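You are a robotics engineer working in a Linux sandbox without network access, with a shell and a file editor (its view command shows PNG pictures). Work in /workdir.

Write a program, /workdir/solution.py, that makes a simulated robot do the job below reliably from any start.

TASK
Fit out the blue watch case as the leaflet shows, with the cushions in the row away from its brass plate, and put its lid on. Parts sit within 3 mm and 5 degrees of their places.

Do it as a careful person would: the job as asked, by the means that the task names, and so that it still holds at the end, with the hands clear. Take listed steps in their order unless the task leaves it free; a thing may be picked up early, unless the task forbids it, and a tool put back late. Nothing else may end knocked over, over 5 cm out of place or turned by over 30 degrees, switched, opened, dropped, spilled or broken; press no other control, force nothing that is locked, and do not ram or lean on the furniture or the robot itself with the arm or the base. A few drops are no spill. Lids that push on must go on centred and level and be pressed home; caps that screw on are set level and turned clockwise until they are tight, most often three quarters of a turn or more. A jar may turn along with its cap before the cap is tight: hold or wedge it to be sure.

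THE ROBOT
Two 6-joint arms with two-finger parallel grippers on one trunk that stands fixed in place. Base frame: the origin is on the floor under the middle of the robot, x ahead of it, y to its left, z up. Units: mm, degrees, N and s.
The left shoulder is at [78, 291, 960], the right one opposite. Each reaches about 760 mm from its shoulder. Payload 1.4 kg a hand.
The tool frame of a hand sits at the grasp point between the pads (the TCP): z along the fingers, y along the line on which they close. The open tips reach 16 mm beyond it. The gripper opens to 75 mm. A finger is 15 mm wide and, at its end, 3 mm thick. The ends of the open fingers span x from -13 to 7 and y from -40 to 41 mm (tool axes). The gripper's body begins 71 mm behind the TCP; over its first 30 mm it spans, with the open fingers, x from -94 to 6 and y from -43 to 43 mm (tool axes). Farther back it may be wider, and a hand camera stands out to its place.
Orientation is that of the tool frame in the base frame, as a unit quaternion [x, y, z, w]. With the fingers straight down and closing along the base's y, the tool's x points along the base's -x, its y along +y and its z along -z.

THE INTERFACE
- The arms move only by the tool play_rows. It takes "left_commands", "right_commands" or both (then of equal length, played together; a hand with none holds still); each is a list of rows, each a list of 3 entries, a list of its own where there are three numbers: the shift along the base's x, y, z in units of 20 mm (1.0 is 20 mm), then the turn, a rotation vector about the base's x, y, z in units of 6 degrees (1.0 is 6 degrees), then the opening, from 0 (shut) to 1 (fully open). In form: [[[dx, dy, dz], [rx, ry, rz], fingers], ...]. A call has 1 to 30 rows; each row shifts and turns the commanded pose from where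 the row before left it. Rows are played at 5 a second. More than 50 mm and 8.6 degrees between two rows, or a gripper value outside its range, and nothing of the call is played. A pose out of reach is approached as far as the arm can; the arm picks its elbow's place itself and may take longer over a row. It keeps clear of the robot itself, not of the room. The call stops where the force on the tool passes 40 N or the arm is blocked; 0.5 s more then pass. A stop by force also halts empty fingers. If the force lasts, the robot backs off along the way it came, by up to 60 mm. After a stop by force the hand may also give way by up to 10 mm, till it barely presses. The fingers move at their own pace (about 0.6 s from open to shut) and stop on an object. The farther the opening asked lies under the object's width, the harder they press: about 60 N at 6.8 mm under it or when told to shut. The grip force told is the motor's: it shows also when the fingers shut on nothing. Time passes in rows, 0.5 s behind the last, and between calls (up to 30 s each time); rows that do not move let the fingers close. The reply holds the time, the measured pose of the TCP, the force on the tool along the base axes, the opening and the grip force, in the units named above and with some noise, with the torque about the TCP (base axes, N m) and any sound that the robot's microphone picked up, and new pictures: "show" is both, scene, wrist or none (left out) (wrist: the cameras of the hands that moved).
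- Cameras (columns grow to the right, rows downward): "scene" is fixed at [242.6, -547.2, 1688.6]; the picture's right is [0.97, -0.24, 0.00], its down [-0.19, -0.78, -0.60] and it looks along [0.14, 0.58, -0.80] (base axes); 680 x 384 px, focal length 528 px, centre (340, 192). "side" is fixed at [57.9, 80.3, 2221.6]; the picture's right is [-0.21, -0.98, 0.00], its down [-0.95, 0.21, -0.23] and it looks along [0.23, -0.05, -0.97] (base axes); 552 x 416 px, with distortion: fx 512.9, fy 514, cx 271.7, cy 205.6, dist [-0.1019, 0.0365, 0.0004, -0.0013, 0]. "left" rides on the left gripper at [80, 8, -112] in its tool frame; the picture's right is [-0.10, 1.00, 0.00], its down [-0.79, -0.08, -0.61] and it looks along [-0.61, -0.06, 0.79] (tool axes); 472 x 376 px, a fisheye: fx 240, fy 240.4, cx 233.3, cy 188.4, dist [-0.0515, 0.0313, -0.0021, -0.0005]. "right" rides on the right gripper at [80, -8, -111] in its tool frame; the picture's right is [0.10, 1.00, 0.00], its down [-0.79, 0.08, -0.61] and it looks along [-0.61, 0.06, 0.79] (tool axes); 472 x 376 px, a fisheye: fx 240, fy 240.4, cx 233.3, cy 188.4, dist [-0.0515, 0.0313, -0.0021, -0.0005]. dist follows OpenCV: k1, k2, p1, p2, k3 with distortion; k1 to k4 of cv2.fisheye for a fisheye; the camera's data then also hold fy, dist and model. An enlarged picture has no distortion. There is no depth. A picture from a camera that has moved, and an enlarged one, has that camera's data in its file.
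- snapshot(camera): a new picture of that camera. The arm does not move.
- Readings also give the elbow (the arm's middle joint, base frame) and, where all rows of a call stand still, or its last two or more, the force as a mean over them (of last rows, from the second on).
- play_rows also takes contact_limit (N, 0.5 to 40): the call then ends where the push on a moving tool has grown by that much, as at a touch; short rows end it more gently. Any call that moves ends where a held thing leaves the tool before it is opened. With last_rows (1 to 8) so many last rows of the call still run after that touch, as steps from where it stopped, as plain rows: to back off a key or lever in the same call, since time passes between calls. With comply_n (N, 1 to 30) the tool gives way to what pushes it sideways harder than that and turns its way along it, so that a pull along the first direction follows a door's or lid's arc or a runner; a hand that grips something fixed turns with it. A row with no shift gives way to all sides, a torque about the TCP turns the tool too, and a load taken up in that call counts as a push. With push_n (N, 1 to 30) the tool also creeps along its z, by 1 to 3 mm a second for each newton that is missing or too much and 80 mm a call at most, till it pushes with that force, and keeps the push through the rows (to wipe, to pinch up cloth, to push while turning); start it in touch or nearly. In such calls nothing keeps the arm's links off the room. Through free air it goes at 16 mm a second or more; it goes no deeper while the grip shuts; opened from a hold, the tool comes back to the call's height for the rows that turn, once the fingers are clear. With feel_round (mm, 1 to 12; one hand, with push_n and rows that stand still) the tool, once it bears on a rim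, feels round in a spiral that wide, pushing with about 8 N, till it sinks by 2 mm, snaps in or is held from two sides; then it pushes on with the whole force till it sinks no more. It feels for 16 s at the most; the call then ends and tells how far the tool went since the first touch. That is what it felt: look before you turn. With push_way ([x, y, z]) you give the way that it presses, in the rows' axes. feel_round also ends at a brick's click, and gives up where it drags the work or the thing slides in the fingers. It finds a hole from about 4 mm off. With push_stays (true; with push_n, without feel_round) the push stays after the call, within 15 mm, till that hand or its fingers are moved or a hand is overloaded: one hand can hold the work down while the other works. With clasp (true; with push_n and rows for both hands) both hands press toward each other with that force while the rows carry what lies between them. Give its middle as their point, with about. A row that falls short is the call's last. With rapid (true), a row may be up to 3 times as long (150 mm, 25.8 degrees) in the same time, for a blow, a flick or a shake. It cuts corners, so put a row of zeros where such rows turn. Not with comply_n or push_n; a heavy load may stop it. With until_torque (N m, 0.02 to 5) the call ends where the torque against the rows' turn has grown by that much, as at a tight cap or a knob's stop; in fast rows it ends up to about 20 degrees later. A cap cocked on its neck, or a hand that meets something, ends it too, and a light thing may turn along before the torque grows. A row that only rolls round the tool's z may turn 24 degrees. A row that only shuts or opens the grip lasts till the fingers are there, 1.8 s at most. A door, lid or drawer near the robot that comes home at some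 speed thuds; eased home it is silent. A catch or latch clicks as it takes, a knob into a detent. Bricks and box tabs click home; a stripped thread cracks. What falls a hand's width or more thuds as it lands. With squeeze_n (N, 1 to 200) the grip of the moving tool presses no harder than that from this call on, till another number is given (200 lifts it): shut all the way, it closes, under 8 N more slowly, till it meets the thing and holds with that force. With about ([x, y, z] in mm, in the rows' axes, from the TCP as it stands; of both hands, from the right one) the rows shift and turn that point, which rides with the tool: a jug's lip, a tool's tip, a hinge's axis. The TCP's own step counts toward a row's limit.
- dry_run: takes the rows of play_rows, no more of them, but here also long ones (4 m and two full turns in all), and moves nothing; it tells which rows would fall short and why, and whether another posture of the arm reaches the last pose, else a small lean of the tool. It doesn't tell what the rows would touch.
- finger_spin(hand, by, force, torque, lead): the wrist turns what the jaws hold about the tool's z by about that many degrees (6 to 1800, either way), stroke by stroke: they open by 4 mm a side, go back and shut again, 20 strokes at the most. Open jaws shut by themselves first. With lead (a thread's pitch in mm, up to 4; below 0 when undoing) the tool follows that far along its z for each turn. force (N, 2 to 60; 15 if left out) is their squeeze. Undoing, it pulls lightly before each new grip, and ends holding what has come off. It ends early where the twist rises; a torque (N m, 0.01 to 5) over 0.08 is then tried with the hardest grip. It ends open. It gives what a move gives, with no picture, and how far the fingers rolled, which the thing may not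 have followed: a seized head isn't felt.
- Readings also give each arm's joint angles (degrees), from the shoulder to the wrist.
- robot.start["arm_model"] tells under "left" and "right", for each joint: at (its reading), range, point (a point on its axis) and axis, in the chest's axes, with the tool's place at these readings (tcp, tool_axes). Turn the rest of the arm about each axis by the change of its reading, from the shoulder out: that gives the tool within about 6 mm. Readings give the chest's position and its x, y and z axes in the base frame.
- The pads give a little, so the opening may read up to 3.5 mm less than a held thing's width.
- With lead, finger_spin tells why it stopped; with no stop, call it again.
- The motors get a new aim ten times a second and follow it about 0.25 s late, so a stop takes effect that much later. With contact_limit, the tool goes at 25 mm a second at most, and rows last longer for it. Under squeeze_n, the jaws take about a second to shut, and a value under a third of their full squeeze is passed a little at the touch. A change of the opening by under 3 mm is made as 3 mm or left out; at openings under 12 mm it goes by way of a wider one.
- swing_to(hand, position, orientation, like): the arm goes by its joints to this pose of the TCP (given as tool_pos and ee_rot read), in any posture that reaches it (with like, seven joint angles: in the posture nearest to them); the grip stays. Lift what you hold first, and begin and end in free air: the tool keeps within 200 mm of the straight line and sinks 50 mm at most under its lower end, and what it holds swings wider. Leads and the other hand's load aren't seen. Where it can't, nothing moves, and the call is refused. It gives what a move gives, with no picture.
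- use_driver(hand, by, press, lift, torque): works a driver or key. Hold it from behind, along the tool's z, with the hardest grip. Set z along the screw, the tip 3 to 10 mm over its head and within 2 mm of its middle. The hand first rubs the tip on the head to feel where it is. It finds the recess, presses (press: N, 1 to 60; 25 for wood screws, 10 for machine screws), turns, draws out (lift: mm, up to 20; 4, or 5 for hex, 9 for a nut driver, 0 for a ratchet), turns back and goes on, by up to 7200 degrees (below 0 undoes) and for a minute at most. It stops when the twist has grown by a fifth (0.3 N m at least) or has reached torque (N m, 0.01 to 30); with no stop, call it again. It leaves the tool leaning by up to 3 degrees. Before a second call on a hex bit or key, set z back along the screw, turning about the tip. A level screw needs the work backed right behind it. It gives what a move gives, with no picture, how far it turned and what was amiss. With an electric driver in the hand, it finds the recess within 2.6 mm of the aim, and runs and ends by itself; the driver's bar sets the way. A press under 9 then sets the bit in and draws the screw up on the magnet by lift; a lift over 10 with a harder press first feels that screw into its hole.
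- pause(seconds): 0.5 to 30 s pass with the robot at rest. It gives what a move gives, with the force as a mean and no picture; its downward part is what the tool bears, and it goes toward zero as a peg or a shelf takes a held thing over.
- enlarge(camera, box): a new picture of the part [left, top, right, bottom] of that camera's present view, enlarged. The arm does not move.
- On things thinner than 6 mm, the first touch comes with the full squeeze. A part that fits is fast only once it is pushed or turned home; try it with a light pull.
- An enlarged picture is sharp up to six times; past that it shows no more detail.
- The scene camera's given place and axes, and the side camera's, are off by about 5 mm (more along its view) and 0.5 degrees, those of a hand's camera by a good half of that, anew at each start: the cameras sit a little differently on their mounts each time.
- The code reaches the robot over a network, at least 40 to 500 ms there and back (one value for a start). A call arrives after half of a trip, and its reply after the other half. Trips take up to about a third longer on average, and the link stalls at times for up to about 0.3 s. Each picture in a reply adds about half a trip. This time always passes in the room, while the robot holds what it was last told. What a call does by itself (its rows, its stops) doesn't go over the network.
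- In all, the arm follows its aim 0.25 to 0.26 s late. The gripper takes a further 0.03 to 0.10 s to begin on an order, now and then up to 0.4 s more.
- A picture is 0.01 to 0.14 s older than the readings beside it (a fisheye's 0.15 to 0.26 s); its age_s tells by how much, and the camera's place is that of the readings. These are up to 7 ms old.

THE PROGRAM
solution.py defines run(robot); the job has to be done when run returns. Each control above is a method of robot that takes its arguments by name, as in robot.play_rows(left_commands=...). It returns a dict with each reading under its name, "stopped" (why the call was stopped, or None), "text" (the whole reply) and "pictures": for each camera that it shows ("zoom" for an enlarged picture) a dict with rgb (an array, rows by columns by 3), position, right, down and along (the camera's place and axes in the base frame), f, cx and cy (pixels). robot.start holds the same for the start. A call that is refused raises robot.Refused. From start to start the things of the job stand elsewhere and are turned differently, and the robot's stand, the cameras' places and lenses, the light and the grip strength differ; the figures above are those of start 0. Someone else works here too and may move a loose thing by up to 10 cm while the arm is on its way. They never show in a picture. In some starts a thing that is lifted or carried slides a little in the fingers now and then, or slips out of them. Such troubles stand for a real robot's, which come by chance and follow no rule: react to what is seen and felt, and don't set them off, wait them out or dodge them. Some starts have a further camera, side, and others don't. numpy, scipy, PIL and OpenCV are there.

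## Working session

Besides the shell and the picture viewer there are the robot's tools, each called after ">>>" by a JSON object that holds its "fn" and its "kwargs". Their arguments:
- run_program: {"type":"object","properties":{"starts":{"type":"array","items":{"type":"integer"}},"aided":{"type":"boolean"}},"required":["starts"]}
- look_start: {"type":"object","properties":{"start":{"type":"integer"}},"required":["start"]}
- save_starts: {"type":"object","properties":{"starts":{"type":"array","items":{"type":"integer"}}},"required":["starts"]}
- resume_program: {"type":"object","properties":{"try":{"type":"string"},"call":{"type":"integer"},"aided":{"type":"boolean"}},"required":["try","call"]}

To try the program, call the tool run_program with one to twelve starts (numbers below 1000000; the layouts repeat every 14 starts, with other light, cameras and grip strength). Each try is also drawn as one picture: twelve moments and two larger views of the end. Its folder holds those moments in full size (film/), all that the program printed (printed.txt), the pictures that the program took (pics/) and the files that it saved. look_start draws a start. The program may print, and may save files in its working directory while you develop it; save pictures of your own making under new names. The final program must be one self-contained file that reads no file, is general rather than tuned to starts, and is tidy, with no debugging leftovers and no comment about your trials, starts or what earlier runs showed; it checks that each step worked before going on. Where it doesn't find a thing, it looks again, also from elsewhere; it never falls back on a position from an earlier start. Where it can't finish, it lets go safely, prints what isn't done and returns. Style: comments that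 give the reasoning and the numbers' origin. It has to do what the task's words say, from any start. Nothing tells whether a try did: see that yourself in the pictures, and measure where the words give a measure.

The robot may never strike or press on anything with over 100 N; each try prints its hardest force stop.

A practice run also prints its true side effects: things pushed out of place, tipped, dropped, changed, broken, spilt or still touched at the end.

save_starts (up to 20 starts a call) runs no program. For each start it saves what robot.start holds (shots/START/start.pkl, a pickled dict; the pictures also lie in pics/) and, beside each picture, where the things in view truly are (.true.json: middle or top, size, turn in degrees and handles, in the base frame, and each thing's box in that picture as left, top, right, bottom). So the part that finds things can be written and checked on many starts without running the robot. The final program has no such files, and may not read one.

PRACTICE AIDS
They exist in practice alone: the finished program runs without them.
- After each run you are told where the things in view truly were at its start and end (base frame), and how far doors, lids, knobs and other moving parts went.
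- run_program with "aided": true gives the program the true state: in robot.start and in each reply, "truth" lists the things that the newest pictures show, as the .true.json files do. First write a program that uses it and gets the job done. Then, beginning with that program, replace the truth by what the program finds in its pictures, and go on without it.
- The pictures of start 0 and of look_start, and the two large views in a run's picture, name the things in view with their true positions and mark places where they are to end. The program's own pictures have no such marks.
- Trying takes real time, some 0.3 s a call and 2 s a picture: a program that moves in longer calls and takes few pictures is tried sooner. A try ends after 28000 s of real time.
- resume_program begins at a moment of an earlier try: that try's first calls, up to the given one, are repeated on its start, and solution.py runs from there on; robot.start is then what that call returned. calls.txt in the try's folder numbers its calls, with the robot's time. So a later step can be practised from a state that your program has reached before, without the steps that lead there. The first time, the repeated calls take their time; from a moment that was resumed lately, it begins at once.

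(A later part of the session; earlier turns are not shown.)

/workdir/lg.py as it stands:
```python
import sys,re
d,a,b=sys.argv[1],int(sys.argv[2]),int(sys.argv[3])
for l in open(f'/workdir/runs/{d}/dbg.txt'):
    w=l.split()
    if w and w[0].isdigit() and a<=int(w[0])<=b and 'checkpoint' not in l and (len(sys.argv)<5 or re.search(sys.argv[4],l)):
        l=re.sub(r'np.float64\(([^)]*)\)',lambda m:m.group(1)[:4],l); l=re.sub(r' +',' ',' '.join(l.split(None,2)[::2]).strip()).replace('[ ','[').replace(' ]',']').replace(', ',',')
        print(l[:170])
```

>>> {"fn": "run_program", "kwargs": {"starts": [4,9,10,13], "aided": false}}

```text
start 4: the program ran to its end; ended at 911 s after 468 calls; force stops 0; side effects: none; picture: runs/025_start4/film.png
truly, at the start (base frame, mm): watch case middle [521.0, 208.0, 758.0], turned -101.0 degrees; long divider middle [367.0, 223.0, 762.0], turned -96.0 degrees; short divider middle [335.0, 226.0, 762.0], turned -96.0 degrees; short divider middle [303.0, 230.0, 762.0], turned -96.0 degrees; short divider middle [272.0, 233.0, 762.0], turned -96.0 degrees; watch cushion middle [472.0, -166.0, 761.0], turned 14.0 degrees; watch cushion middle [308.0, -23.0, 761.0], turned 1.0 degrees; watch cushion middle [580.0, -147.0, 761.0], turned -15.0 degrees; watch cushion middle [702.0, -46.0, 761.0], turned 158.0 degrees; ring roll middle [295.0, 68.0, 760.0], turned -151.0 degrees; ring roll middle [565.0, 13.0, 760.0], turned 92.0 degrees; ring roll middle [578.0, -59.0, 760.0], turned -11.0 degrees; cufflink pad middle [431.0, 17.0, 760.0], turned -13.0 degrees; stud coffer middle [432.0, -73.0, 761.0], turned -74.0 degrees; case lid middle [450.0, 498.0, 767.0], turned 151.0 degrees; divider holder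 middle [319.0, 228.0, 749.0], turned -96.0 degrees
truly, at the end (base frame, mm): watch case middle [523.0, 211.0, 758.0], turned -102.0 degrees; long divider middle [524.0, 211.0, 760.0], turned -102.0 degrees; short divider middle [332.0, 224.0, 762.0], turned -97.0 degrees; short divider middle [300.0, 228.0, 762.0], turned -97.0 degrees; short divider middle [268.0, 232.0, 762.0], turned -97.0 degrees; watch cushion middle [472.0, -166.0, 761.0], turned 14.0 degrees; watch cushion middle [572.0, 294.0, 767.0], turned 78.0 degrees; watch cushion middle [580.0, -147.0, 761.0], turned -15.0 degrees; watch cushion middle [702.0, -46.0, 761.0], turned 158.0 degrees; ring roll middle [518.0, 323.0, 766.0], turned -103.0 degrees; ring roll middle [565.0, 13.0, 760.0], turned 92.0 degrees; ring roll middle [578.0, -59.0, 760.0], turned -11.0 degrees; cufflink pad middle [502.0, 249.0, 766.0], turned -12.0 degrees; stud coffer middle [477.0, 132.0, 767.0], turned -12.0 degrees; case lid middle [525.0, 211.0, 796.0], turned -102.0 degrees; divider holder middle [316.0, 226.0, 749.0], turned -97.0 degrees
Setback: dev drop.
The cushion has slipped out of the hand.
Setback: dev drop.
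The roll has slipped out of the hand.
Setback: dev drop.
The pad has slipped out of the hand.
Setback: dev drop.
The coffer has slipped out of the hand.
Setback: dev drop.
The lid has slipped out of the hand.
The case is fitted out and its lid is on.

start 9: the program ran to its end; ended at 1146 s after 622 calls; force stops 0; side effects: none; picture: runs/025_start9/film.png
truly, at the start (base frame, mm): watch case middle [569.0, 21.0, 758.0], turned -94.0 degrees; long divider middle [423.0, 56.0, 762.0], turned -103.0 degrees; short divider middle [392.0, 63.0, 762.0], turned -103.0 degrees; short divider middle [361.0, 71.0, 762.0], turned -103.0 degrees; short divider middle [329.0, 78.0, 762.0], turned -103.0 degrees; watch cushion middle [479.0, -155.0, 761.0], turned -82.0 degrees; watch cushion middle [370.0, -341.0, 761.0], turned 172.0 degrees; watch cushion middle [621.0, -164.0, 761.0], turned 144.0 degrees; watch cushion middle [568.0, -253.0, 761.0], turned -85.0 degrees; ring roll middle [375.0, -182.0, 760.0], turned -78.0 degrees; ring roll middle [564.0, -346.0, 760.0], turned -30.0 degrees; ring roll middle [664.0, -342.0, 760.0], turned 129.0 degrees; cufflink pad middle [336.0, -96.0, 760.0], turned 18.0 degrees; stud coffer middle [370.0, -247.0, 761.0], turned -14.0 degrees; case lid middle [485.0, 311.0, 767.0], turned 21.0 degrees; divider holder middle [376.0, 67.0, 749.0], turned -103.0 degrees
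truly, at the end (base frame, mm): watch case middle [527.0, 79.0, 758.0], turned -102.0 degrees; long divider middle [423.0, 56.0, 762.0], turned -103.0 degrees; short divider middle [392.0, 63.0, 762.0], turned -103.0 degrees; short divider middle [361.0, 71.0, 762.0], turned -103.0 degrees; short divider middle [329.0, 78.0, 762.0], turned -103.0 degrees; watch cushion middle [575.0, 162.0, 768.0], turned -13.0 degrees; watch cushion middle [370.0, -341.0, 761.0], turned 172.0 degrees; watch cushion middle [621.0, -164.0, 761.0], turned 144.0 degrees; watch cushion middle [568.0, -253.0, 761.0], turned -85.0 degrees; ring roll middle [523.0, 191.0, 766.0], turned 78.0 degrees; ring roll middle [564.0, -346.0, 760.0], turned -30.0 degrees; ring roll middle [664.0, -342.0, 760.0], turned 129.0 degrees; cufflink pad middle [509.0, 115.0, 766.0], turned -11.0 degrees; stud coffer middle [483.0, -2.0, 767.0], turned 78.0 degrees; case lid middle [528.0, 79.0, 796.0], turned 78.0 degrees; thumb nut middle [400.0, 475.0, 747.0], turned -90.0 degrees
Setback: dev drop.
The cushion has slipped out of the hand.
Setback: dev drop.
The roll has slipped out of the hand.
Setback: dev drop.
The pad has slipped out of the hand.
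Setback: the left arm fell short of its goal.
Setback: the left arm fell short of its goal.
Setback: the left arm fell short of its goal.
Setback: the left arm fell short of its goal.
Setback: the left arm fell short of its goal.
Setback: the left arm fell short of its goal.
The pad sits badly, and is taken out again.
The pad sits badly, and is taken out again.
Setback: dev drop.
The coffer has slipped out of the hand.
Setback: dev drop.
The lid has slipped out of the hand.
Not in place: pad, coffer.

start 10: the program ran to its end; ended at 3851 s after 831 calls; force stops 0; side effects: case cushion3 on the floor; picture: runs/025_start10/film.png
truly, at the start (base frame, mm): watch case middle [569.0, 110.0, 758.0], turned -91.0 degrees; long divider middle [436.0, 110.0, 762.0], turned -90.0 degrees; short divider middle [404.0, 110.0, 762.0], turned -90.0 degrees; short divider middle [372.0, 110.0, 762.0], turned -90.0 degrees; short divider middle [340.0, 110.0, 762.0], turned -90.0 degrees; watch cushion middle [553.0, -68.0, 761.0], turned -75.0 degrees; watch cushion middle [606.0, -261.0, 761.0], turned 53.0 degrees; watch cushion middle [625.0, -147.0, 761.0], turned 129.0 degrees; watch cushion middle [372.0, -252.0, 761.0], turned 74.0 degrees; ring roll middle [420.0, -135.0, 760.0], turned -68.0 degrees; ring roll middle [332.0, -67.0, 760.0], turned 116.0 degrees; ring roll middle [431.0, -60.0, 760.0], turned -144.0 degrees; cufflink pad middle [348.0, 229.0, 760.0], turned 121.0 degrees; stud coffer middle [501.0, -148.0, 761.0], turned -176.0 degrees; case lid middle [435.0, 377.0, 767.0], turned -10.0 degrees; divider holder middle [388.0, 110.0, 749.0], turned -90.0 degrees
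truly, at the end (base frame, mm): watch case middle [528.0, 133.0, 758.0], turned -90.0 degrees; long divider middle [436.0, 110.0, 762.0], turned -90.0 degrees; short divider middle [404.0, 110.0, 762.0], turned -90.0 degrees; short divider middle [372.0, 110.0, 762.0], turned -90.0 degrees; short divider middle [340.0, 110.0, 762.0], turned -90.0 degrees; watch cushion middle [557.0, 223.0, 767.0], turned -90.0 degrees; watch cushion middle [606.0, -261.0, 761.0], turned 53.0 degrees; watch cushion middle [625.0, -147.0, 761.0], turned 129.0 degrees; watch cushion middle [-223.0, -1193.0, 22.0], turned -76.0 degrees; ring roll middle [420.0, -135.0, 760.0], turned -68.0 degrees; ring roll middle [324.0, -53.0, 749.0], turned 143.0 degrees; ring roll middle [431.0, -60.0, 760.0], turned -144.0 degrees; cufflink pad middle [348.0, 229.0, 760.0], turned 121.0 degrees; stud coffer middle [501.0, -148.0, 761.0], turned -176.0 degrees; case lid middle [435.0, 377.0, 767.0], turned -10.0 degrees; thumb nut middle [400.0, 575.0, 747.0], turned -90.0 degrees
Setback: dev drop.
The cushion has slipped out of the hand.
Setback: dev drop.
The cushion has slipped out of the hand.
Setback: dev drop.
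The roll has slipped out of the hand.
Setback: the roll has been moved.
Setback: the roll has been moved.
Setback: the roll has been moved.
Setback: the roll has been moved.
Setback: the roll has been moved.
Setback: the roll has been moved.
Setback: the roll has been moved.
Setback: the roll has been moved.
Setback: the roll has been moved.
Setback: the roll has been moved.
Setback: the roll has been moved.
Not in place: roll, pad, coffer, lid.

start 13: the program ran to its end; ended at 3353 s after 900 calls; force stops 0; side effects: case cushion2 on the floor; picture: runs/025_start13/film.png
truly, at the start (base frame, mm): watch case middle [586.0, 71.0, 758.0], turned -93.0 degrees; long divider middle [464.0, 74.0, 762.0], turned -80.0 degrees; short divider middle [433.0, 69.0, 762.0], turned -80.0 degrees; short divider middle [401.0, 63.0, 762.0], turned -80.0 degrees; short divider middle [370.0, 57.0, 762.0], turned -80.0 degrees; watch cushion middle [675.0, -142.0, 761.0], turned -83.0 degrees; watch cushion middle [532.0, -318.0, 761.0], turned 71.0 degrees; watch cushion middle [401.0, -289.0, 761.0], turned 8.0 degrees; watch cushion middle [608.0, -218.0, 761.0], turned 80.0 degrees; ring roll middle [345.0, 281.0, 760.0], turned 160.0 degrees; ring roll middle [316.0, -239.0, 760.0], turned 53.0 degrees; ring roll middle [374.0, -50.0, 760.0], turned -62.0 degrees; cufflink pad middle [482.0, -141.0, 760.0], turned 3.0 degrees; stud coffer middle [395.0, -157.0, 761.0], turned -38.0 degrees; case lid middle [518.0, 357.0, 767.0], turned -45.0 degrees; divider holder middle [417.0, 66.0, 749.0], turned -80.0 degrees
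truly, at the end (base frame, mm): watch case middle [554.0, 83.0, 758.0], turned -80.0 degrees; long divider middle [464.0, 74.0, 762.0], turned -80.0 degrees; short divider middle [433.0, 69.0, 762.0], turned -80.0 degrees; short divider middle [401.0, 63.0, 762.0], turned -80.0 degrees; short divider middle [370.0, 57.0, 762.0], turned -80.0 degrees; watch cushion middle [675.0, -142.0, 761.0], turned -83.0 degrees; watch cushion middle [567.0, 177.0, 768.0], turned 67.0 degrees; watch cushion middle [122.0, 853.0, 22.0], turned -44.0 degrees; watch cushion middle [608.0, -218.0, 761.0], turned 80.0 degrees; ring roll middle [506.0, 185.0, 766.0], turned 100.0 degrees; ring roll middle [316.0, -239.0, 760.0], turned 53.0 degrees; ring roll middle [381.0, -58.0, 760.0], turned -65.0 degrees; cufflink pad middle [378.0, 290.0, 760.0], turned 116.0 degrees; stud coffer middle [443.0, -223.0, 762.0], turned -36.0 degrees; case lid middle [518.0, 357.0, 767.0], turned -45.0 degrees; divider holder middle [417.0, 66.0, 749.0], turned -80.0 degrees
Setback: dev drop.
The cushion has slipped out of the hand.
Setback: the cushion has been moved.
Setback: stopped in row 2 (left hand): the held thing left the tool; the commanded pose is now the measured one.
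The cushion has slipped out of the hand.
Setback: dev drop.
The cushion has slipped out of the hand.
The cushion sits badly, and is taken out again.
The cushion sits badly, and is taken out again.
Setback: dev drop.
The roll has slipped out of the hand.
Setback: dev drop.
The pad has slipped out of the hand.
```

```bash
cd /workdir; for s in 10 13; do echo == $s; python3 lg.py 025_start$s 0 900 'PRINT|MOVE|search|SOUND|lost|overturn|STOPPED' | cut -c1-140 | head -48; done
```

```text
== 10
13 lost cushion [585. -264. 740.]
20 === MOVE case left lean 10 seat None cost -15.69 from [560.7 108.4 739.9] to [518.8 134.2 739.9] wall 59
34 === MOVE cushion right lean 10 seat None cost 3.14 from [362.6 -254.7 740.] to [333.4 -155.9 740.] wall 91
44 PRINT dev drop cushion [413. -248.7 768.2] -4.99 40
48 SOUND heard: thud,thud
50 PRINT Setback: dev drop.
53 PRINT The cushion has slipped out of the hand.
60 search cushion 2 24 0.02 [541.7 -533.5 776.7] [-2.1 8.5 4.8]
63 search cushion 3 24 0.04 [540. -524.3 776.9] [6.3 -5. 6.]
66 search cushion 4 24 0.08 [576.5 -425.4 776.7] [-2.2 8.1 5.5]
69 search cushion 4 24 0.06 [597.9 -427.5 776.] [-2.3 8.7 4.4]
72 search cushion 4 24 0.06 [614.1 -456.9 776.6] [-2.4 7.6 6.]
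77 search cushion 4 24 0.4 [766. -51.8 772.1] [2.8 -9.6 -0.]
80 search cushion 4 24 0.22 [604.5 -336.7 773.7] [5.3 -8.2 2.2]
83 search cushion 4 16 0.22 [554.2 -323.4 775.3] [-3.1 7.2 6.2]
86 search cushion 4 24 0.06 [615. -347.4 777.4] [-4.2 -7.3 5.4]
89 search cushion 4 24 0.22 [798.4 -332.7 770.5] [5.4 -7.3 4.1]
92 search cushion 4 17 0.36 [726. 566.2 774.3] [-2.9 7.5 6.]
92 === MOVE cushion right lean 20 seat None cost 3.51 from [544.7 -69.8 739.5] to [328.6 -10.5 740.] wall 473
103 PRINT dev drop cushion [375.8 -237.3 768.2] -4.92 40
109 PRINT Setback: dev drop.
112 PRINT The cushion has slipped out of the hand.
119 search cushion 2 17 0.24 [961.8 850.1 778.] [4.6 7.6 4.6]
122 lost cushion [375.2 -203.5 740.1]
122 search cushion 3 25 0.96 [375.5 -203.4 767.] [0. 10. -0.]
122 search cushion 3 25 0.29 [961.5 852. 777.3] [4.2 -7.6 -4.9]
125 search cushion 4 25 0.31 [751.6 581.3 776.2] [-5.3 -3.5 7.7]
128 search cushion 4 25 0.24 [968. 573.8 773.8] [-2.6 9. -3.4]
131 search cushion 4 25 0.42 [970. 522.5 780.7] [4.5 -7. -5.6]
135 search cushion 4 25 0.25 [950.7 466.2 777.8] [4.8 -6.4 6.]
138 search cushion 4 25 0.18 [958.3 453.7 777.4] [6.1 5.6 5.6]
141 search cushion 4 17 0.0 [728.3 561.4 773.3] [-4. 3.7 8.4]
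144 lost cushion [711.5 608.8 740.]
144 search cushion 4 16 0.57 [749.4 336.9 766.2] [7.4 4.3 5.1]
148 search cushion 4 16 0.3 [736.8 567.5 769.9] [-4.6 7.3 5.1]
151 search cushion 4 16 0.49 [754.7 562.6 777.] [-4.3 7. 5.7]
151 === MOVE cushion right lean 48 seat None cost 6.38 from [369.2 -182.6 767.] to [322.6 -129.7 740.] wall 833
179 search cushion 2 20 0.33 [714.4 572.3 769.9] [7.3 6.5 1.9]
182 search cushion 3 16 0.55 [753. 563. 777.9] [-3.9 7.5 5.3]
185 search cushion 4 16 0.52 [753.6 562.9 777.5] [-4. 7.4 5.4]
188 search cushion 4 18 0.39 [730.8 570.3 771.5] [3. 9.3 2.2]
191 search cushion 4 24 0.47 [730.3 569.7 773.7] [6.1 -4.9 -6.3]
195 search cushion 4 16 0.0 [752.1 334.6 767.] [0. -10. 0.]
198 search cushion 4 24 0.41 [750.8 566.8 767.3] [-1.2 -2.8 9.5]
202 search cushion 4 24 0.46 [770.9 344. 764.7] [4.3 -6. 6.7]
205 search cushion 4 24 0.29 [776.2 582.7 773.5] [7.9 -2.3 5.7]
208 search cushion 4 24 0.27 [890.2 803.2 776.7] [5.8 -7.1 4.]
211 search cushion 4 24 0.28 [936.5 827.9 777.1] [5.4 -6.8 5.]
== 13
20 === MOVE case left lean 20 seat None cost -75.16 from [593.1 73. 740.] to [568.1 82.7 740.] wall 54
34 === MOVE cushion right lean 10 seat None cost 3.33 from [406. -289.6 740.] to [319.4 -143.1 740.] wall 86
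44 PRINT dev drop cushion [440.2 -307.7 768.2] -4.96 40
51 PRINT Setback: dev drop.
54 PRINT The cushion has slipped out of the hand.
61 === MOVE cushion right lean 10 seat None cost 3.71 from [420.9 -341. 740.] to [315.6 -163.3 740.] wall 150
64 lost cushion [421. -341.2 740.]
64 PRINT Setback: the cushion has been moved.
74 search cushion 2 27 0.9 [419.7 -340.2 767.] [0. 10. -0.]
74 === MOVE cushion right lean 110 seat None cost 17.89 from [401. -330.1 767.] to [349.2 -33.3 893.9] wall 191
87 === MOVE cushion left lean 20 seat None cost 7.89 from [354.5 -34.9 895.4] to [323.1 -151.5 740.] wall 231
97 STOPPED stopped in row 2 (left hand): the held thing left the tool; the commanded pose is now the measured one
97 PRINT Setback: stopped in row 2 (left hand): the held thing left the tool; the commanded pose is now the measured one.
98 SOUND heard: thud,thud,thud,thud
101 PRINT The cushion has slipped out of the hand.
107 lost roll [379.6 -48.7 739.9]
110 search cushion 2 8 0.0 [512.4 -393.1 775.8] [-2.2 7. 6.8]
110 search roll 2 13 0.97 [399.2 -88.5 749.] [10. -0. -0.]
113 overturn roll 48.2 56.73
113 search cushion 3 8 0.14 [499.4 -413.3 776.4] [-2.4 7.2 6.5]
117 overturn roll 29.48 48.7
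117 search cushion 4 8 0.07 [529.6 -420.5 775.6] [-1.7 -9.1 3.7]
121 overturn roll 17.83 24.76
121 search cushion 4 8 0.07 [538.2 -407.6 780.2] [5.7 -6.1 5.5]
125 search cushion 4 8 0.11 [555. -412. 777.] [6.7 5. 5.4]
129 overturn roll 38.82 34.29
129 search cushion 4 16 0.46 [692.2 57.3 762.3] [-6.2 -2.5 7.4]
133 overturn roll 23.43 41.51
133 search cushion 4 8 0.22 [610.8 -389.9 776.] [3.9 -4.9 7.8]
138 search cushion 4 16 0.51 [756.5 -91.7 775.2] [-1.6 -6.7 -7.2]
142 search cushion 4 16 0.13 [626.8 -392.5 775.1] [6.3 -4.2 6.5]
145 search cushion 4 0 0
148 search cushion 4 0 0
148 === MOVE roll right lean 80 seat None cost 14.47 from [389.2 -71.4 748.7] to [364.8 22.7 911.3] wall 595
152 overturn roll 53.2 27.93
152 lost coffer [401.2 -156.7 741.]
162 === MOVE roll left lean 0 seat None cost 4.47 from [362.8 23.8 909.2] to [384.3 -58.8 740.] wall 643
189 search cushion 2 8 0.0 [500.8 -396.7 776.6] [-2.5 7.5 6.2]
192 search cushion 3 8 0.1 [501.5 -416.3 776.7] [-1.9 7.6 6.2]
197 search cushion 4 8 0.15 [535.5 -410.7 776.3] [3.9 5.8 7.1]
201 search cushion 4 8 0.04 [541.9 -405.8 777.3] [-3.2 7. 6.4]
205 search cushion 4 8 0.07 [546.5 -426. 778.6] [-5.8 -5.5 6.1]
209 search cushion 4 8 0.14 [583.4 -394.6 775.8] [-2.2 6.9 6.9]
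214 search cushion 4 8 0.18 [563.4 -371.1 802.5] [-1.9 4.9 8.5]
218 search cushion 4 8 0.13 [614.5 -392.7 776.2] [2.1 8.1 5.5]
222 search cushion 4 8 0.11 [633.7 -384.6 772.4] [-2.2 -9.3 2.8]
225 search cushion 4 0 0
229 search cushion 4 0 0
```

```bash
cd /workdir && ls && wc -l src/*.py && ls runs | tail -20
```

```text
ba.py
ba4.pkl
ba4b.pkl
base0.py
build.py
col.pkl
cov.py
devwrap.py
dv.py
ed.py
exp1.py
exp2.py
exp3.py
exp4.py
exp5.py
exp5a.py
exp5b.py
f0.py
f1.py
f2.py
f3.py
f4.py
fake.py
held.py
inhand.py
jq.py
kin_old.py
lg.py
pics
rep.py
rep2.py
replay.py
runs
s1.py
s2.py
s3.py
s4.py
s5.py
s6.py
shapes_param.py
shots
solution.py
src
src_012
src_015
src_018
src_019
src_020
src_022
src_023b
start0
t0.py
t1.py
t10.py
t11.py
t12.py
t13.py
t14.py
t15.py
t16.py
t17.py
t18.py
t19.py
t2.py
t20.py
t21.py
t22.py
t23.py
t24.py
t3.py
t4.py
t5.py
t6.py
t7.py
t8.py
t9.py
ut.py
v
views4.pkl
vis_old.py
   147 src/arm.py
   148 src/fall.py
   153 src/find.py
   124 src/fit.py
    77 src/geo.py
   449 src/job.py
    35 src/kin.py
   376 src/plan.py
   158 src/shapes.py
   194 src/vis.py
   223 src/world.py
  2084 total
022_start10
022_start13
022_start4
022_start5
023_start12
023_start4
023_start5
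023_start9
024_start18
024_start19
024_start23
024_start24
024_start26
024_start27
024_start29
024_start31
025_start10
025_start13
025_start4
025_start9
```

```bash
cd /workdir && cat src/job.py
```

```text
from fit import *
# ------------------------------------------------------------------------------------------------
# The job
# ------------------------------------------------------------------------------------------------

PARK = {side: pose([270, sign * 450, 980], hand_axes(sign * 30, 0)) for side, sign in (('left', 1), ('right', -1))}
# Where the hands look from: x, y, z, heading, lean. The first four show the whole table.
VIEWS = [('left', 340, 260, 970, 0, 0), ('left', 470, 260, 990, 0, 12),
         ('right', 340, -160, 970, 0, 0), ('right', 470, -160, 990, 0, 12),
         ('right', 400, -20, 950, 30, 5), ('right', 400, -300, 970, -15, 5),
         ('left', 400, 420, 970, 20, 5), ('left', 400, 110, 950, -25, 5),
         ('left', 560, 330, 960, 0, 25), ('left', 290, 200, 940, -20, -10),
         ('right', 560, -230, 960, 0, 25), ('right', 290, -200, 940, 20, -10)]
SQUEEZE = {'cushion': 5, 'roll': 20, 'pad': 25, 'coffer': 25, 'case': 30}      # N; the others take the full grip
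TOLERANCE = np.array([2.7] * 3 + [4.5] * 3)     # mm and degrees: the task's, less the pictures' error
PATIENCE = 12               # moves and setbacks in a row that bring no new part into the case


class Job:
    def __init__(self, robot):
        hands = []
        for side in PIVOT:
            hands.append(Hand(side, reading(robot.start, side), camera_pose(robot.start['pictures'][side])))
            hands[-1].set_gap(robot.start[side + '_finger_gap'])
        self.case, self.holder = Node('case'), Node('holder')
        self.parts = [Node(kind) for kind, _ in SEATS]
        # Big things are looked for first, as they hide the small ones and tell most about the hand's error.
        self.world = World(hands, [self.case, self.holder] + sorted(self.parts, key=lambda part: part.kind != 'lid'))
        for divider, y in zip(self.parts, HOLDER_SLOTS):
            divider.parent, divider.local = self.holder, pose([0, y, HOLDER_FOOT])
            self.world.loosen(divider, [1, 0.3, 0.2, 1, 0.1, 0.2])
        self.arms = {hand.kind: Arm(robot, self.world, hand) for hand in hands}
        self.picture = self.colours = self.planner = self.move = self.unchecked = None
        self.plate = np.zeros(3)        # the sum of what the pictures say of the way that the brass plate faces
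        self.seated = {}                # for each step that is done, the move that did it
        self.redone, self.unsure = [], set()    # steps that were undone, and those whose part still sits badly
        self.troubled, self.idle = False, 0

    # -------------------------------------------------------------------------------------- seeing

    def missing(self):
        return [thing for thing in self.world.things if thing.local is None]

    def carrier(self):
        return next((arm for arm in self.arms.values() if arm.load), None)

    def look(self, arm, pushed=False, trusted=()):
        """Take a picture and fit the world to it. What plainly isn't where it was is looked for anew."""
        world, carrier = self.world, self.carrier()
        self.picture = arm.picture()
        for thing in world.known():
            if thing.parent is None:
                world.loosen(thing, level(2, 0.7) if pushed and thing is self.case else level(0.3, 0.15))
        if carrier:
            world.loosen(carrier.load, [0.15, 0.05, 0.15, 0.05, 0.15, 0.05])
        dbg_held(carrier)
        world.fit(self.picture, world.known() + arm.hand.fingers)
        if carrier:     # now and then its load slides down in the fingers by some mm
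            down = np.r_[-carrier.hand.T[2, :3] * [1, 0, 1], 0, 0, 0]
            self.refit(carrier.load, np.vstack([6 * down, np.diag([0.4, 0.1, 0.4, 0.1, 0.7, 0.1])]), 0.5)
        dbg_held(carrier, self.picture)
        self.colours = Colours(self.picture)
        for thing in world.known():
            if thing.parent is None and thing not in trusted:
                self.confirm(thing)
        given_up = {'long divider', 'short divider'}    # these don't stand on the table
        for thing in self.missing():
            if thing.kind not in given_up and not find(world, self.colours, thing):
                given_up.add(thing.kind)
        if self.case.sightings and not self.seated:
            self.plate += self.colours.plate_side(world, self.case)
            dbg('plate', self.plate * 10)
        dbg_look(self, arm)

    def refit(self, thing, spreads, least=FOUND):
        """See whether clearly more of a thing's edges fit the last picture some way off; if so it is there."""
        world, family = self.world, self.world.family(thing)
        before, (share, count) = world.save(), world.match(self.picture, family)
        world.loosen(thing, spreads)
        world.fit(self.picture, family)
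        new_share, new_count = world.match(self.picture, family)
        better = new_share > least and new_share * new_count > (share + 0.12) * count + 2
        dbg_refit(thing, better, share, count, new_share, new_count, before[1][world.nodes.index(thing)]['local'])
        if not better:
            world.restore(before)
        return better

    def overturn(self, thing):
        """Which way up a fallen thing lies may show only from near by. An edge that misses counts twice."""
        world, before, scores = self.world, self.world.save(), []
        for turn in overturns(thing.shape)[::2]:
            world.restore(before)
            thing.local = thing.local @ turn
            world.loosen(thing, leeway(thing.shape, thing.T, 1, 2))
            world.fit(self.picture, [thing])
            share, count = world.match(self.picture, [thing])
            scores.append(max(3 * share - 2, 0) * count)
        dbg('overturn', thing.kind, *scores)
        if scores[1] < scores[0] + 3:
            world.restore(before)

    def confirm(self, thing):
        """Follow a thing that has been moved, and forget one that the last picture should show but doesn't."""
        family, shape = self.world.family(thing), thing.shape
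        shown = self.colours.shown(family)
        if shown > 0.5 and (thing.fallen and thing.kind != 'cushion' or 'divider' in thing.kind):
            self.overturn(thing)
        share, count = self.world.match(self.picture, family)
        steep = unit(self.picture.camera[:3, 3] - thing.T[:3, 3])[2] > 0.3      # a flat view tells little
        if shown < 0.5 or count < 15:
            return
        if share > FOUND:
            thing.sightings += 1
        elif not self.refit(thing, leeway(shape, thing.T, 6, 8 if thing.kind in SMALL else 2)):
            covered = self.parts[-1].local is None      # a lost lid may lie on it
            if shown > 0.7 and steep and (share < 0.45 and not covered or not thing.sightings):
                dbg('lost', thing.kind, thing.T[:3, 3])
                self.world.forget(thing)

    def expect(self, thing, planned):
        if thing not in self.world.known() or norm(twist_to(planned, thing.T)) > 20:
            raise Trouble(f'the {thing.kind} has been moved')

    def doubtful(self):
        """Each loose thing has to be seen twice."""
        return [thing for thing in self.world.things if thing.parent is None and not thing.sightings]

    def survey(self):
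        """Look round till everything is found and the plate's side is clear; for a lost thing, first near its last place."""
        views, shots = VIEWS, []
        if self.planner and self.doubtful():
            thing = self.doubtful()[0]
            last = (thing.last_seen if thing.local is None else thing.T)[:2, 3]
            views = sorted(VIEWS, key=lambda view: norm(last - view[1:3] - [40, 0]))
        for side, x, y, z, heading, lean in views:
            if not self.doubtful() and (self.planner or abs(self.plate @ self.case.T[:3, 1]) > 0.5):
                break
            self.travel(self.arms[side], pose([x, y, z], hand_axes(heading, lean)), 75)
            self.look(self.arms[side])
            self.picture.hand = copy.deepcopy(self.picture.hand)    # the picture is kept, and the hand moves on
            shots.append(self.colours)
            for part in self.parts if self.planner and len(shots) > 1 else ():
                if part in self.doubtful():
                    find_fallen(self.world, shots[-4:], part)
        if self.missing() and not self.planner:
            raise Trouble('not found: ' + ', '.join(thing.kind for thing in self.missing()))
        if self.case.local is None:
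            raise Trouble('not found: case')
        if not self.seated and self.plate @ self.case.T[:3, 1] > 0:
            self.world.set(self.case, self.case.T @ pose(yaw=180), None, level(3, 1))
        self.planner = self.planner or Planner(self.world, self.case)

    def overlook(self, leans):
        """Point a hand at the case from 150 mm off, with the first of these leans at which one can."""
        middle = apply(self.case.T, 20 * UP)
        for lean, side in itertools.product(leans, sorted(PIVOT, key=lambda side: norm(middle - PIVOT[side]))):
            x, y, _ = middle - PIVOT[side]
            view = pose(middle, hand_axes(np.degrees(np.arctan2(y, x)), lean)) @ pose([15, 0, -150])
            if self.arms[side].hand.spare(view[None])[0] > 15:
                break
        self.travel(self.arms[side], view, 75)
        self.look(self.arms[side], trusted=[self.case])

    def sits(self, move, strict=False):
        """Whether the last picture shows the part in its seat. One that is not is entered where it is."""
        thing = move.thing
        share, count = self.world.match(self.picture, [thing])
        if count > 15 and share < (SURE if thing.kind == 'lid' else FOUND):
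            if not self.refit(thing, [3, 3, 8, 4, 4, 3] if thing.kind in SMALL else [4, 4, 5, 6, 3, 1.5]):
                self.confirm(self.case)
        if self.case.local is None:
            raise Trouble('the case has been moved')
        off = twist_to(move.goal, thing.local)
        dbg('  seated', thing.kind, off, share, count)
        if strict and thing.kind == 'cushion' and abs(off[0]) > 2:      # it may be up to 1 mm farther off than it seems
            return False
        return (abs(off) < TOLERANCE).all() and (thing.kind != 'lid' or self.world.match(self.picture, [thing])[0] > 0.5)

    def check(self):
        """A part that seems to sit badly gets a second look. So does the lid, and before it all that was in doubt
        and the cushions, which have room to be pushed aside. A divider that has reached the floor is in its slots."""
        last = self.unchecked
        kind = last.thing.kind
        moves = [last] if kind == 'lid' or kind in SMALL and not self.sits(last, True) else []
        if len(self.seated) == len(SEATS) - 1:
            moves += [move for seat, move in self.seated.items()
                      if (move.thing.kind == 'cushion' or seat in self.unsure) and move not in moves]
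        for move in moves:
            self.world.loosen(move.thing, [1.5, 0.5, 0.5, 0.5, 0.5, 1])
        if moves:
            self.overlook((30, 40, 50) if kind == 'lid' else (10, 20, 30, 40))
        for move in moves:
            self.unsure.discard(move.seat)
            if self.sits(move, True):
                continue
            if self.redone.count(move.seat) < 2 and np.isfinite(self.planner.to_seat([move.thing], move.seat).cost):
                print(f'The {move.thing.kind} sits badly, and is taken out again.')
                self.redone.append(self.seated.pop(move.seat).seat)
            elif not self.sits(move):
                self.unsure.add(move.seat)
        self.unchecked = None

    # -------------------------------------------------------------------------------------- moving

    def travel(self, arm, jaws, opening=None, helper=None):
        """One arm works at a time; unless the other helps, it waits at its own side."""
        for other in self.arms.values():
            if other not in (arm, helper):
                self.park(other)
        if opening and not arm.load:
            arm.opening = opening
        arm.travel(jaws, self.planner and self.planner.leaflet)

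    def park(self, arm):
        if norm(twist_to(arm.hand.read, PARK[arm.side])[:3]) > 40:
            arm.travel(PARK[arm.side], self.planner and self.planner.leaflet)

    def take(self, move):
        """Grip a thing and lift it, or take it over from the other hand."""
        thing, world, hand = move.thing, self.world, move.hand
        arm, giver, planned = self.arms[hand.kind], self.carrier(), thing.T
        awry = giver or thing.fallen
        edgewise = abs(move.local[2, 1]) > 0.5      # then the fingertips have to bear on the table
        hidden = world.known() if giver else []     # as the other arm may hide anything
        self.travel(arm, over(planned @ move.local, HOVER), move.opening, giver)
        self.look(arm, trusted=hidden)
        self.expect(thing, planned)
        arm.go(over(thing.T @ move.local, 16), 2 * SLOW)
        arm.go(over(thing.T @ move.local, -5 if edgewise else 1.5))     # the hand sinks by about 1.5 as the jaws bite
        dbg('grip error', twist_to(thing.T @ move.local, hand.jaws.T), arm.felt)
        arrived = norm(twist_to(thing.T @ move.local, hand.jaws.T)[:3]) < 8     # if not, a finger has landed on it
        if arrived:
            arm.set_fingers(0, 20 if edgewise else SQUEEZE.get(thing.kind, 200))
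        if not (arrived and move.width / 4 < hand.gap < move.width + 4):
            self.planner.doubt(move)
            if thing.parent is None:
                world.forget(thing)
            arm.set_fingers(move.opening)
            arm.go(over(hand.jaws.T, 20))
            raise Trouble(f'the grip on the {thing.kind} missed')
        if thing.kind in SMALL or awry:
            self.square(thing, hand)
        world.loosen(thing, leeway(thing.shape, thing.T, 1, 8 if move.rough else 2))
        self.look(arm, trusted=hidden + thing.line())
        dbg('gap', hand.gap, move.width, 'in hand', twist_to(inv(move.local), inv(hand.jaws.T) @ thing.T))
        world.set(thing, thing.T, hand, np.array([0.5, 0.15, 0.5, 0.2, 0.3, 0.15]) * (4 if awry else 1))
        given, self.move = self.move, move
        if giver:
            giver.set_fingers(given.opening)
            giver.go(giver.hand.jaws.T @ pose(-60 * UP), 2 * SLOW)
        elif thing is not self.case:
            arm.rise(20)

    @staticmethod
    def square(thing, hand):
        """The jaws draw a light thing to their middle and turn it square. A cushion they also squash."""
        T, shape, jaws = thing.T, thing.shape, hand.jaws.T
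        across = unit(jaws[:3, 1] * [1, 1, not lies_flat(shape, T)])
        along, middle = across @ T[:3, :3], apply(T, shape.centre)
        k = abs(along).argmax()
        turn = np.degrees(np.cross(T[:3, k] * np.sign(along[k]), across))
        shift = across * (across @ (apply(jaws, TIP * UP) - middle))
        T = pose(middle + shift, rot(turn) @ T[:3, :3]) @ pose(-shape.centre)
        thing.local = inv(thing.parent.T) @ T if thing.parent else T
        if thing.kind == 'cushion':
            thing.shape = cushion_shape(np.where(np.arange(3) == k, (hand.gap + 0.5) / (shape.high - shape.low), 1))

    def let_go(self, arm, T, parent, spreads):
        """Open the hand, and enter its load at that pose."""
        thing = arm.load
        thing.shape = SHAPES[thing.kind]
        self.world.set(thing, T, parent, spreads)
        arm.set_fingers(float(release(self.move.width)))

    def put_down(self, arm, goal):
        """Set the load on the table; the case only slides there."""
        thing, move = arm.load, self.move

        def on_table(T):
            return laid_down(thing.shape, T) if lies_flat(thing.shape, goal) else T

        def resting():
            """The jaws go where they were planned to; the thing keeps any turn that it took in them."""
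            return arm.jaws_for(on_table(goal @ move.local @ inv(arm.hand.jaws.T) @ thing.T))

        if thing is self.case:
            arm.go(resting())
        else:
            self.travel(arm, raised(resting(), 25))
            self.look(arm)
            arm.go(raised(resting(), 8))
            arm.go(raised(resting(), -1), CREEP)
        dbg('put down at', twist_to(goal, thing.T))
        self.let_go(arm, on_table(thing.T), None, level(2, 2))
        arm.rise(HOVER, 2 * SLOW)
        self.look(arm)

    def put_back(self, arm):
        """Return the load to where it was taken from, so that it can be taken anew."""
        parent, local = self.move.origin
        if parent is None:
            return self.put_down(arm, local)
        if parent.local is None:
            raise Trouble(f'not found: {parent.kind}')
        planned, height = parent.T, local[2, 3]
        self.travel(arm, arm.jaws_for(raised(planned @ local, 35)))
        self.look(arm)
        self.expect(parent, planned)
        Fitting(parent, arm, local, None).pass_through((height + 35, 0, 0), (height - 3, 0, 0))
        self.let_go(arm, parent.T @ local, parent, [1.5, 0.5, 2, 1, 1, 0.5])
        arm.rise(HOVER, 2 * SLOW)

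    def seat(self, arm, move):
        """Bring the load into its seat. False if it can't be done with this grip."""
        thing, planned = move.thing, self.case.T

        def look(pushed=False):
            self.look(arm, pushed)
            self.expect(self.case, planned)

        def drop():
            grip = inv(thing.T) @ arm.hand.jaws.T
            if np.isinf(entry_cost(arm.hand, thing.kind, self.case.T, move.goal, grip[None], 40, -6))[0]:
                return np.inf
            return self.planner.drop(thing, move.goal, grip[None], np.array([move.width]))[0]

        if drop() > DROP + 1:
            return False
        above = raised(move.goal, RIM + 28 - move.goal[2, 3])
        if thing.kind == 'lid':     # it hides what is under it, so the case is first looked at from beside
            side = np.sign(apply(inv(planned), PIVOT[arm.side])[1])
            self.travel(arm, arm.jaws_for(planned @ pose([0, side * 110, 20]) @ above))
            look()
            arm.go(arm.jaws_for(self.case.T @ above), 2 * SLOW)
        else:
            self.travel(arm, arm.jaws_for(planned @ above))
            look()
        while move.attempts < len(AIMS) and drop() <= DROP + 1:
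            move.attempts += 1
            if Fitting(self.case, arm, move.goal, look).enter(move.attempts - 1, drop):
                break
        else:
            return False
        spreads = [0.5, 0.3, 2, 0.5, 1, 0.1] if 'divider' in thing.kind else [1, 1, 1, 1, 1, 1]
        self.seated[move.seat] = self.unchecked = move
        self.let_go(arm, self.case.T @ move.goal, self.case, abs(np.kron(np.eye(2), move.goal[:3, :3]) @ spreads))
        arm.rise(2 * HOVER if thing.kind == 'lid' else HOVER, 2 * SLOW)
        self.look(arm, pushed=True, trusted=[self.case])
        return True

    def recover(self):
        """After a setback: see what the hands still hold, and lift them clear."""
        for arm in self.arms.values():
            arm.settle()
            thing = arm.load
            if thing is self.case:
                self.let_go(arm, laid_down(thing.shape, thing.T), None, level(10, 5))
            elif thing and arm.hand.gap < self.move.width / 4:
                print(f'The {thing.kind} has slipped out of the hand.')
                thing.shape = SHAPES[thing.kind]
                self.world.forget(thing)
            elif not thing and arm.opening == 0 and arm.hand.gap > 2:       # it was stopped while gripping
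                arm.set_fingers(arm.hand.gap + 12)
            if arm.hand.T[2, 3] < SAFE_Z + HOVER:
                arm.rise(HOVER)
        self.troubled = False

    # ------------------------------------------------------------------------------------ deciding

    def next_move(self):
        planner, done = self.planner, [move.thing for move in self.seated.values()]
        seats = [seat for seat in range(len(SEATS)) if seat not in self.seated]
        loose = [part for part in self.parts if part not in done and part in self.world.known()]
        fallen = [part for part in loose if part.fallen]
        things = fallen or [part for part in loose if part.kind == SEATS[seats[0]][0]]
        if not things:
            raise Trouble(f'not found: {SEATS[seats[0]][0]}')
        pressed = self.idle and planner.case_room() < 1     # failed attempts drag the case along
        if not fallen and (not self.seated or pressed or planner.case_cost(self.case.T[None], seats[:1])[0] > 4):
            move = planner.shift_case(seats)
            if move.cost < -5:
                return move
        things = [part for part in things if part.parent is self.case] or things     # one that sits badly comes first
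        seat = next(seat for seat in seats if SEATS[seat][0] == things[0].kind)
        move = planner.rescue(things[0], seat) if fallen else planner.to_seat(things, seat)
        if np.isinf(move.cost):
            others = [part for part in loose if part.kind in SMALL and part is not things[0]]
            move = cheapest([move] + planner.make_room(things[0], others))
        if np.isinf(move.cost):
            if fallen:      # it may lie otherwise than it seemed to
                self.world.forget(fallen[0])
            raise Trouble(f'no hand can take the {things[0].kind} to its place')
        return move

    def carry(self):
        """Make the next move, or go on with the one under way."""
        if not self.carrier():
            move = self.next_move()
            dbg_move(move)
            self.take(move)
        if self.move.then:
            self.travel(self.carrier(), self.carrier().jaws_for(self.move.goal))
            self.look(self.carrier())
            dbg_move(self.move.then)
            self.take(self.move.then)
        move, arm = self.move, self.carrier()
        if move.seat is None:
            self.put_down(arm, move.goal)
        elif not self.seat(arm, move):
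            print(f'The {move.thing.kind} does not go in as it is held, and is put back.')
            self.planner.doubt(move)
            self.put_back(arm)

    def run(self):
        most = 0
        while (len(self.seated) < len(SEATS) or self.unchecked) and self.idle < PATIENCE:
            dbg_checkpoint(self)
            try:
                if self.troubled:
                    self.recover()
                self.survey()
                if not self.unchecked:
                    self.carry()
                if self.unchecked:
                    self.check()
            except Exception as trouble:    # a refused call or a failed fit counts too: the hands must end safely
                print(f'Setback: {trouble}.')
                dbg_error(trouble)
                self.troubled = True
            most, self.idle = (len(self.seated), 0) if len(self.seated) > most else (most, self.idle + 1)
        self.finish()

    def finish(self):
        """Lay down anything that is still held, take the hands away and report."""
        try:
            if self.troubled:
                self.recover()
            if self.carrier():
                self.put_back(self.carrier())
            for arm in self.arms.values():
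                self.park(arm)
        except Trouble as trouble:
            print(f'Setback: {trouble}.')
        undone = [kind for seat, (kind, _) in enumerate(SEATS) if seat not in self.seated or seat in self.unsure]
        print('Not in place: ' + ', '.join(undone) + '.' if undone else 'The case is fitted out and its lid is on.')


def run(robot):
    Job(robot).run()
```

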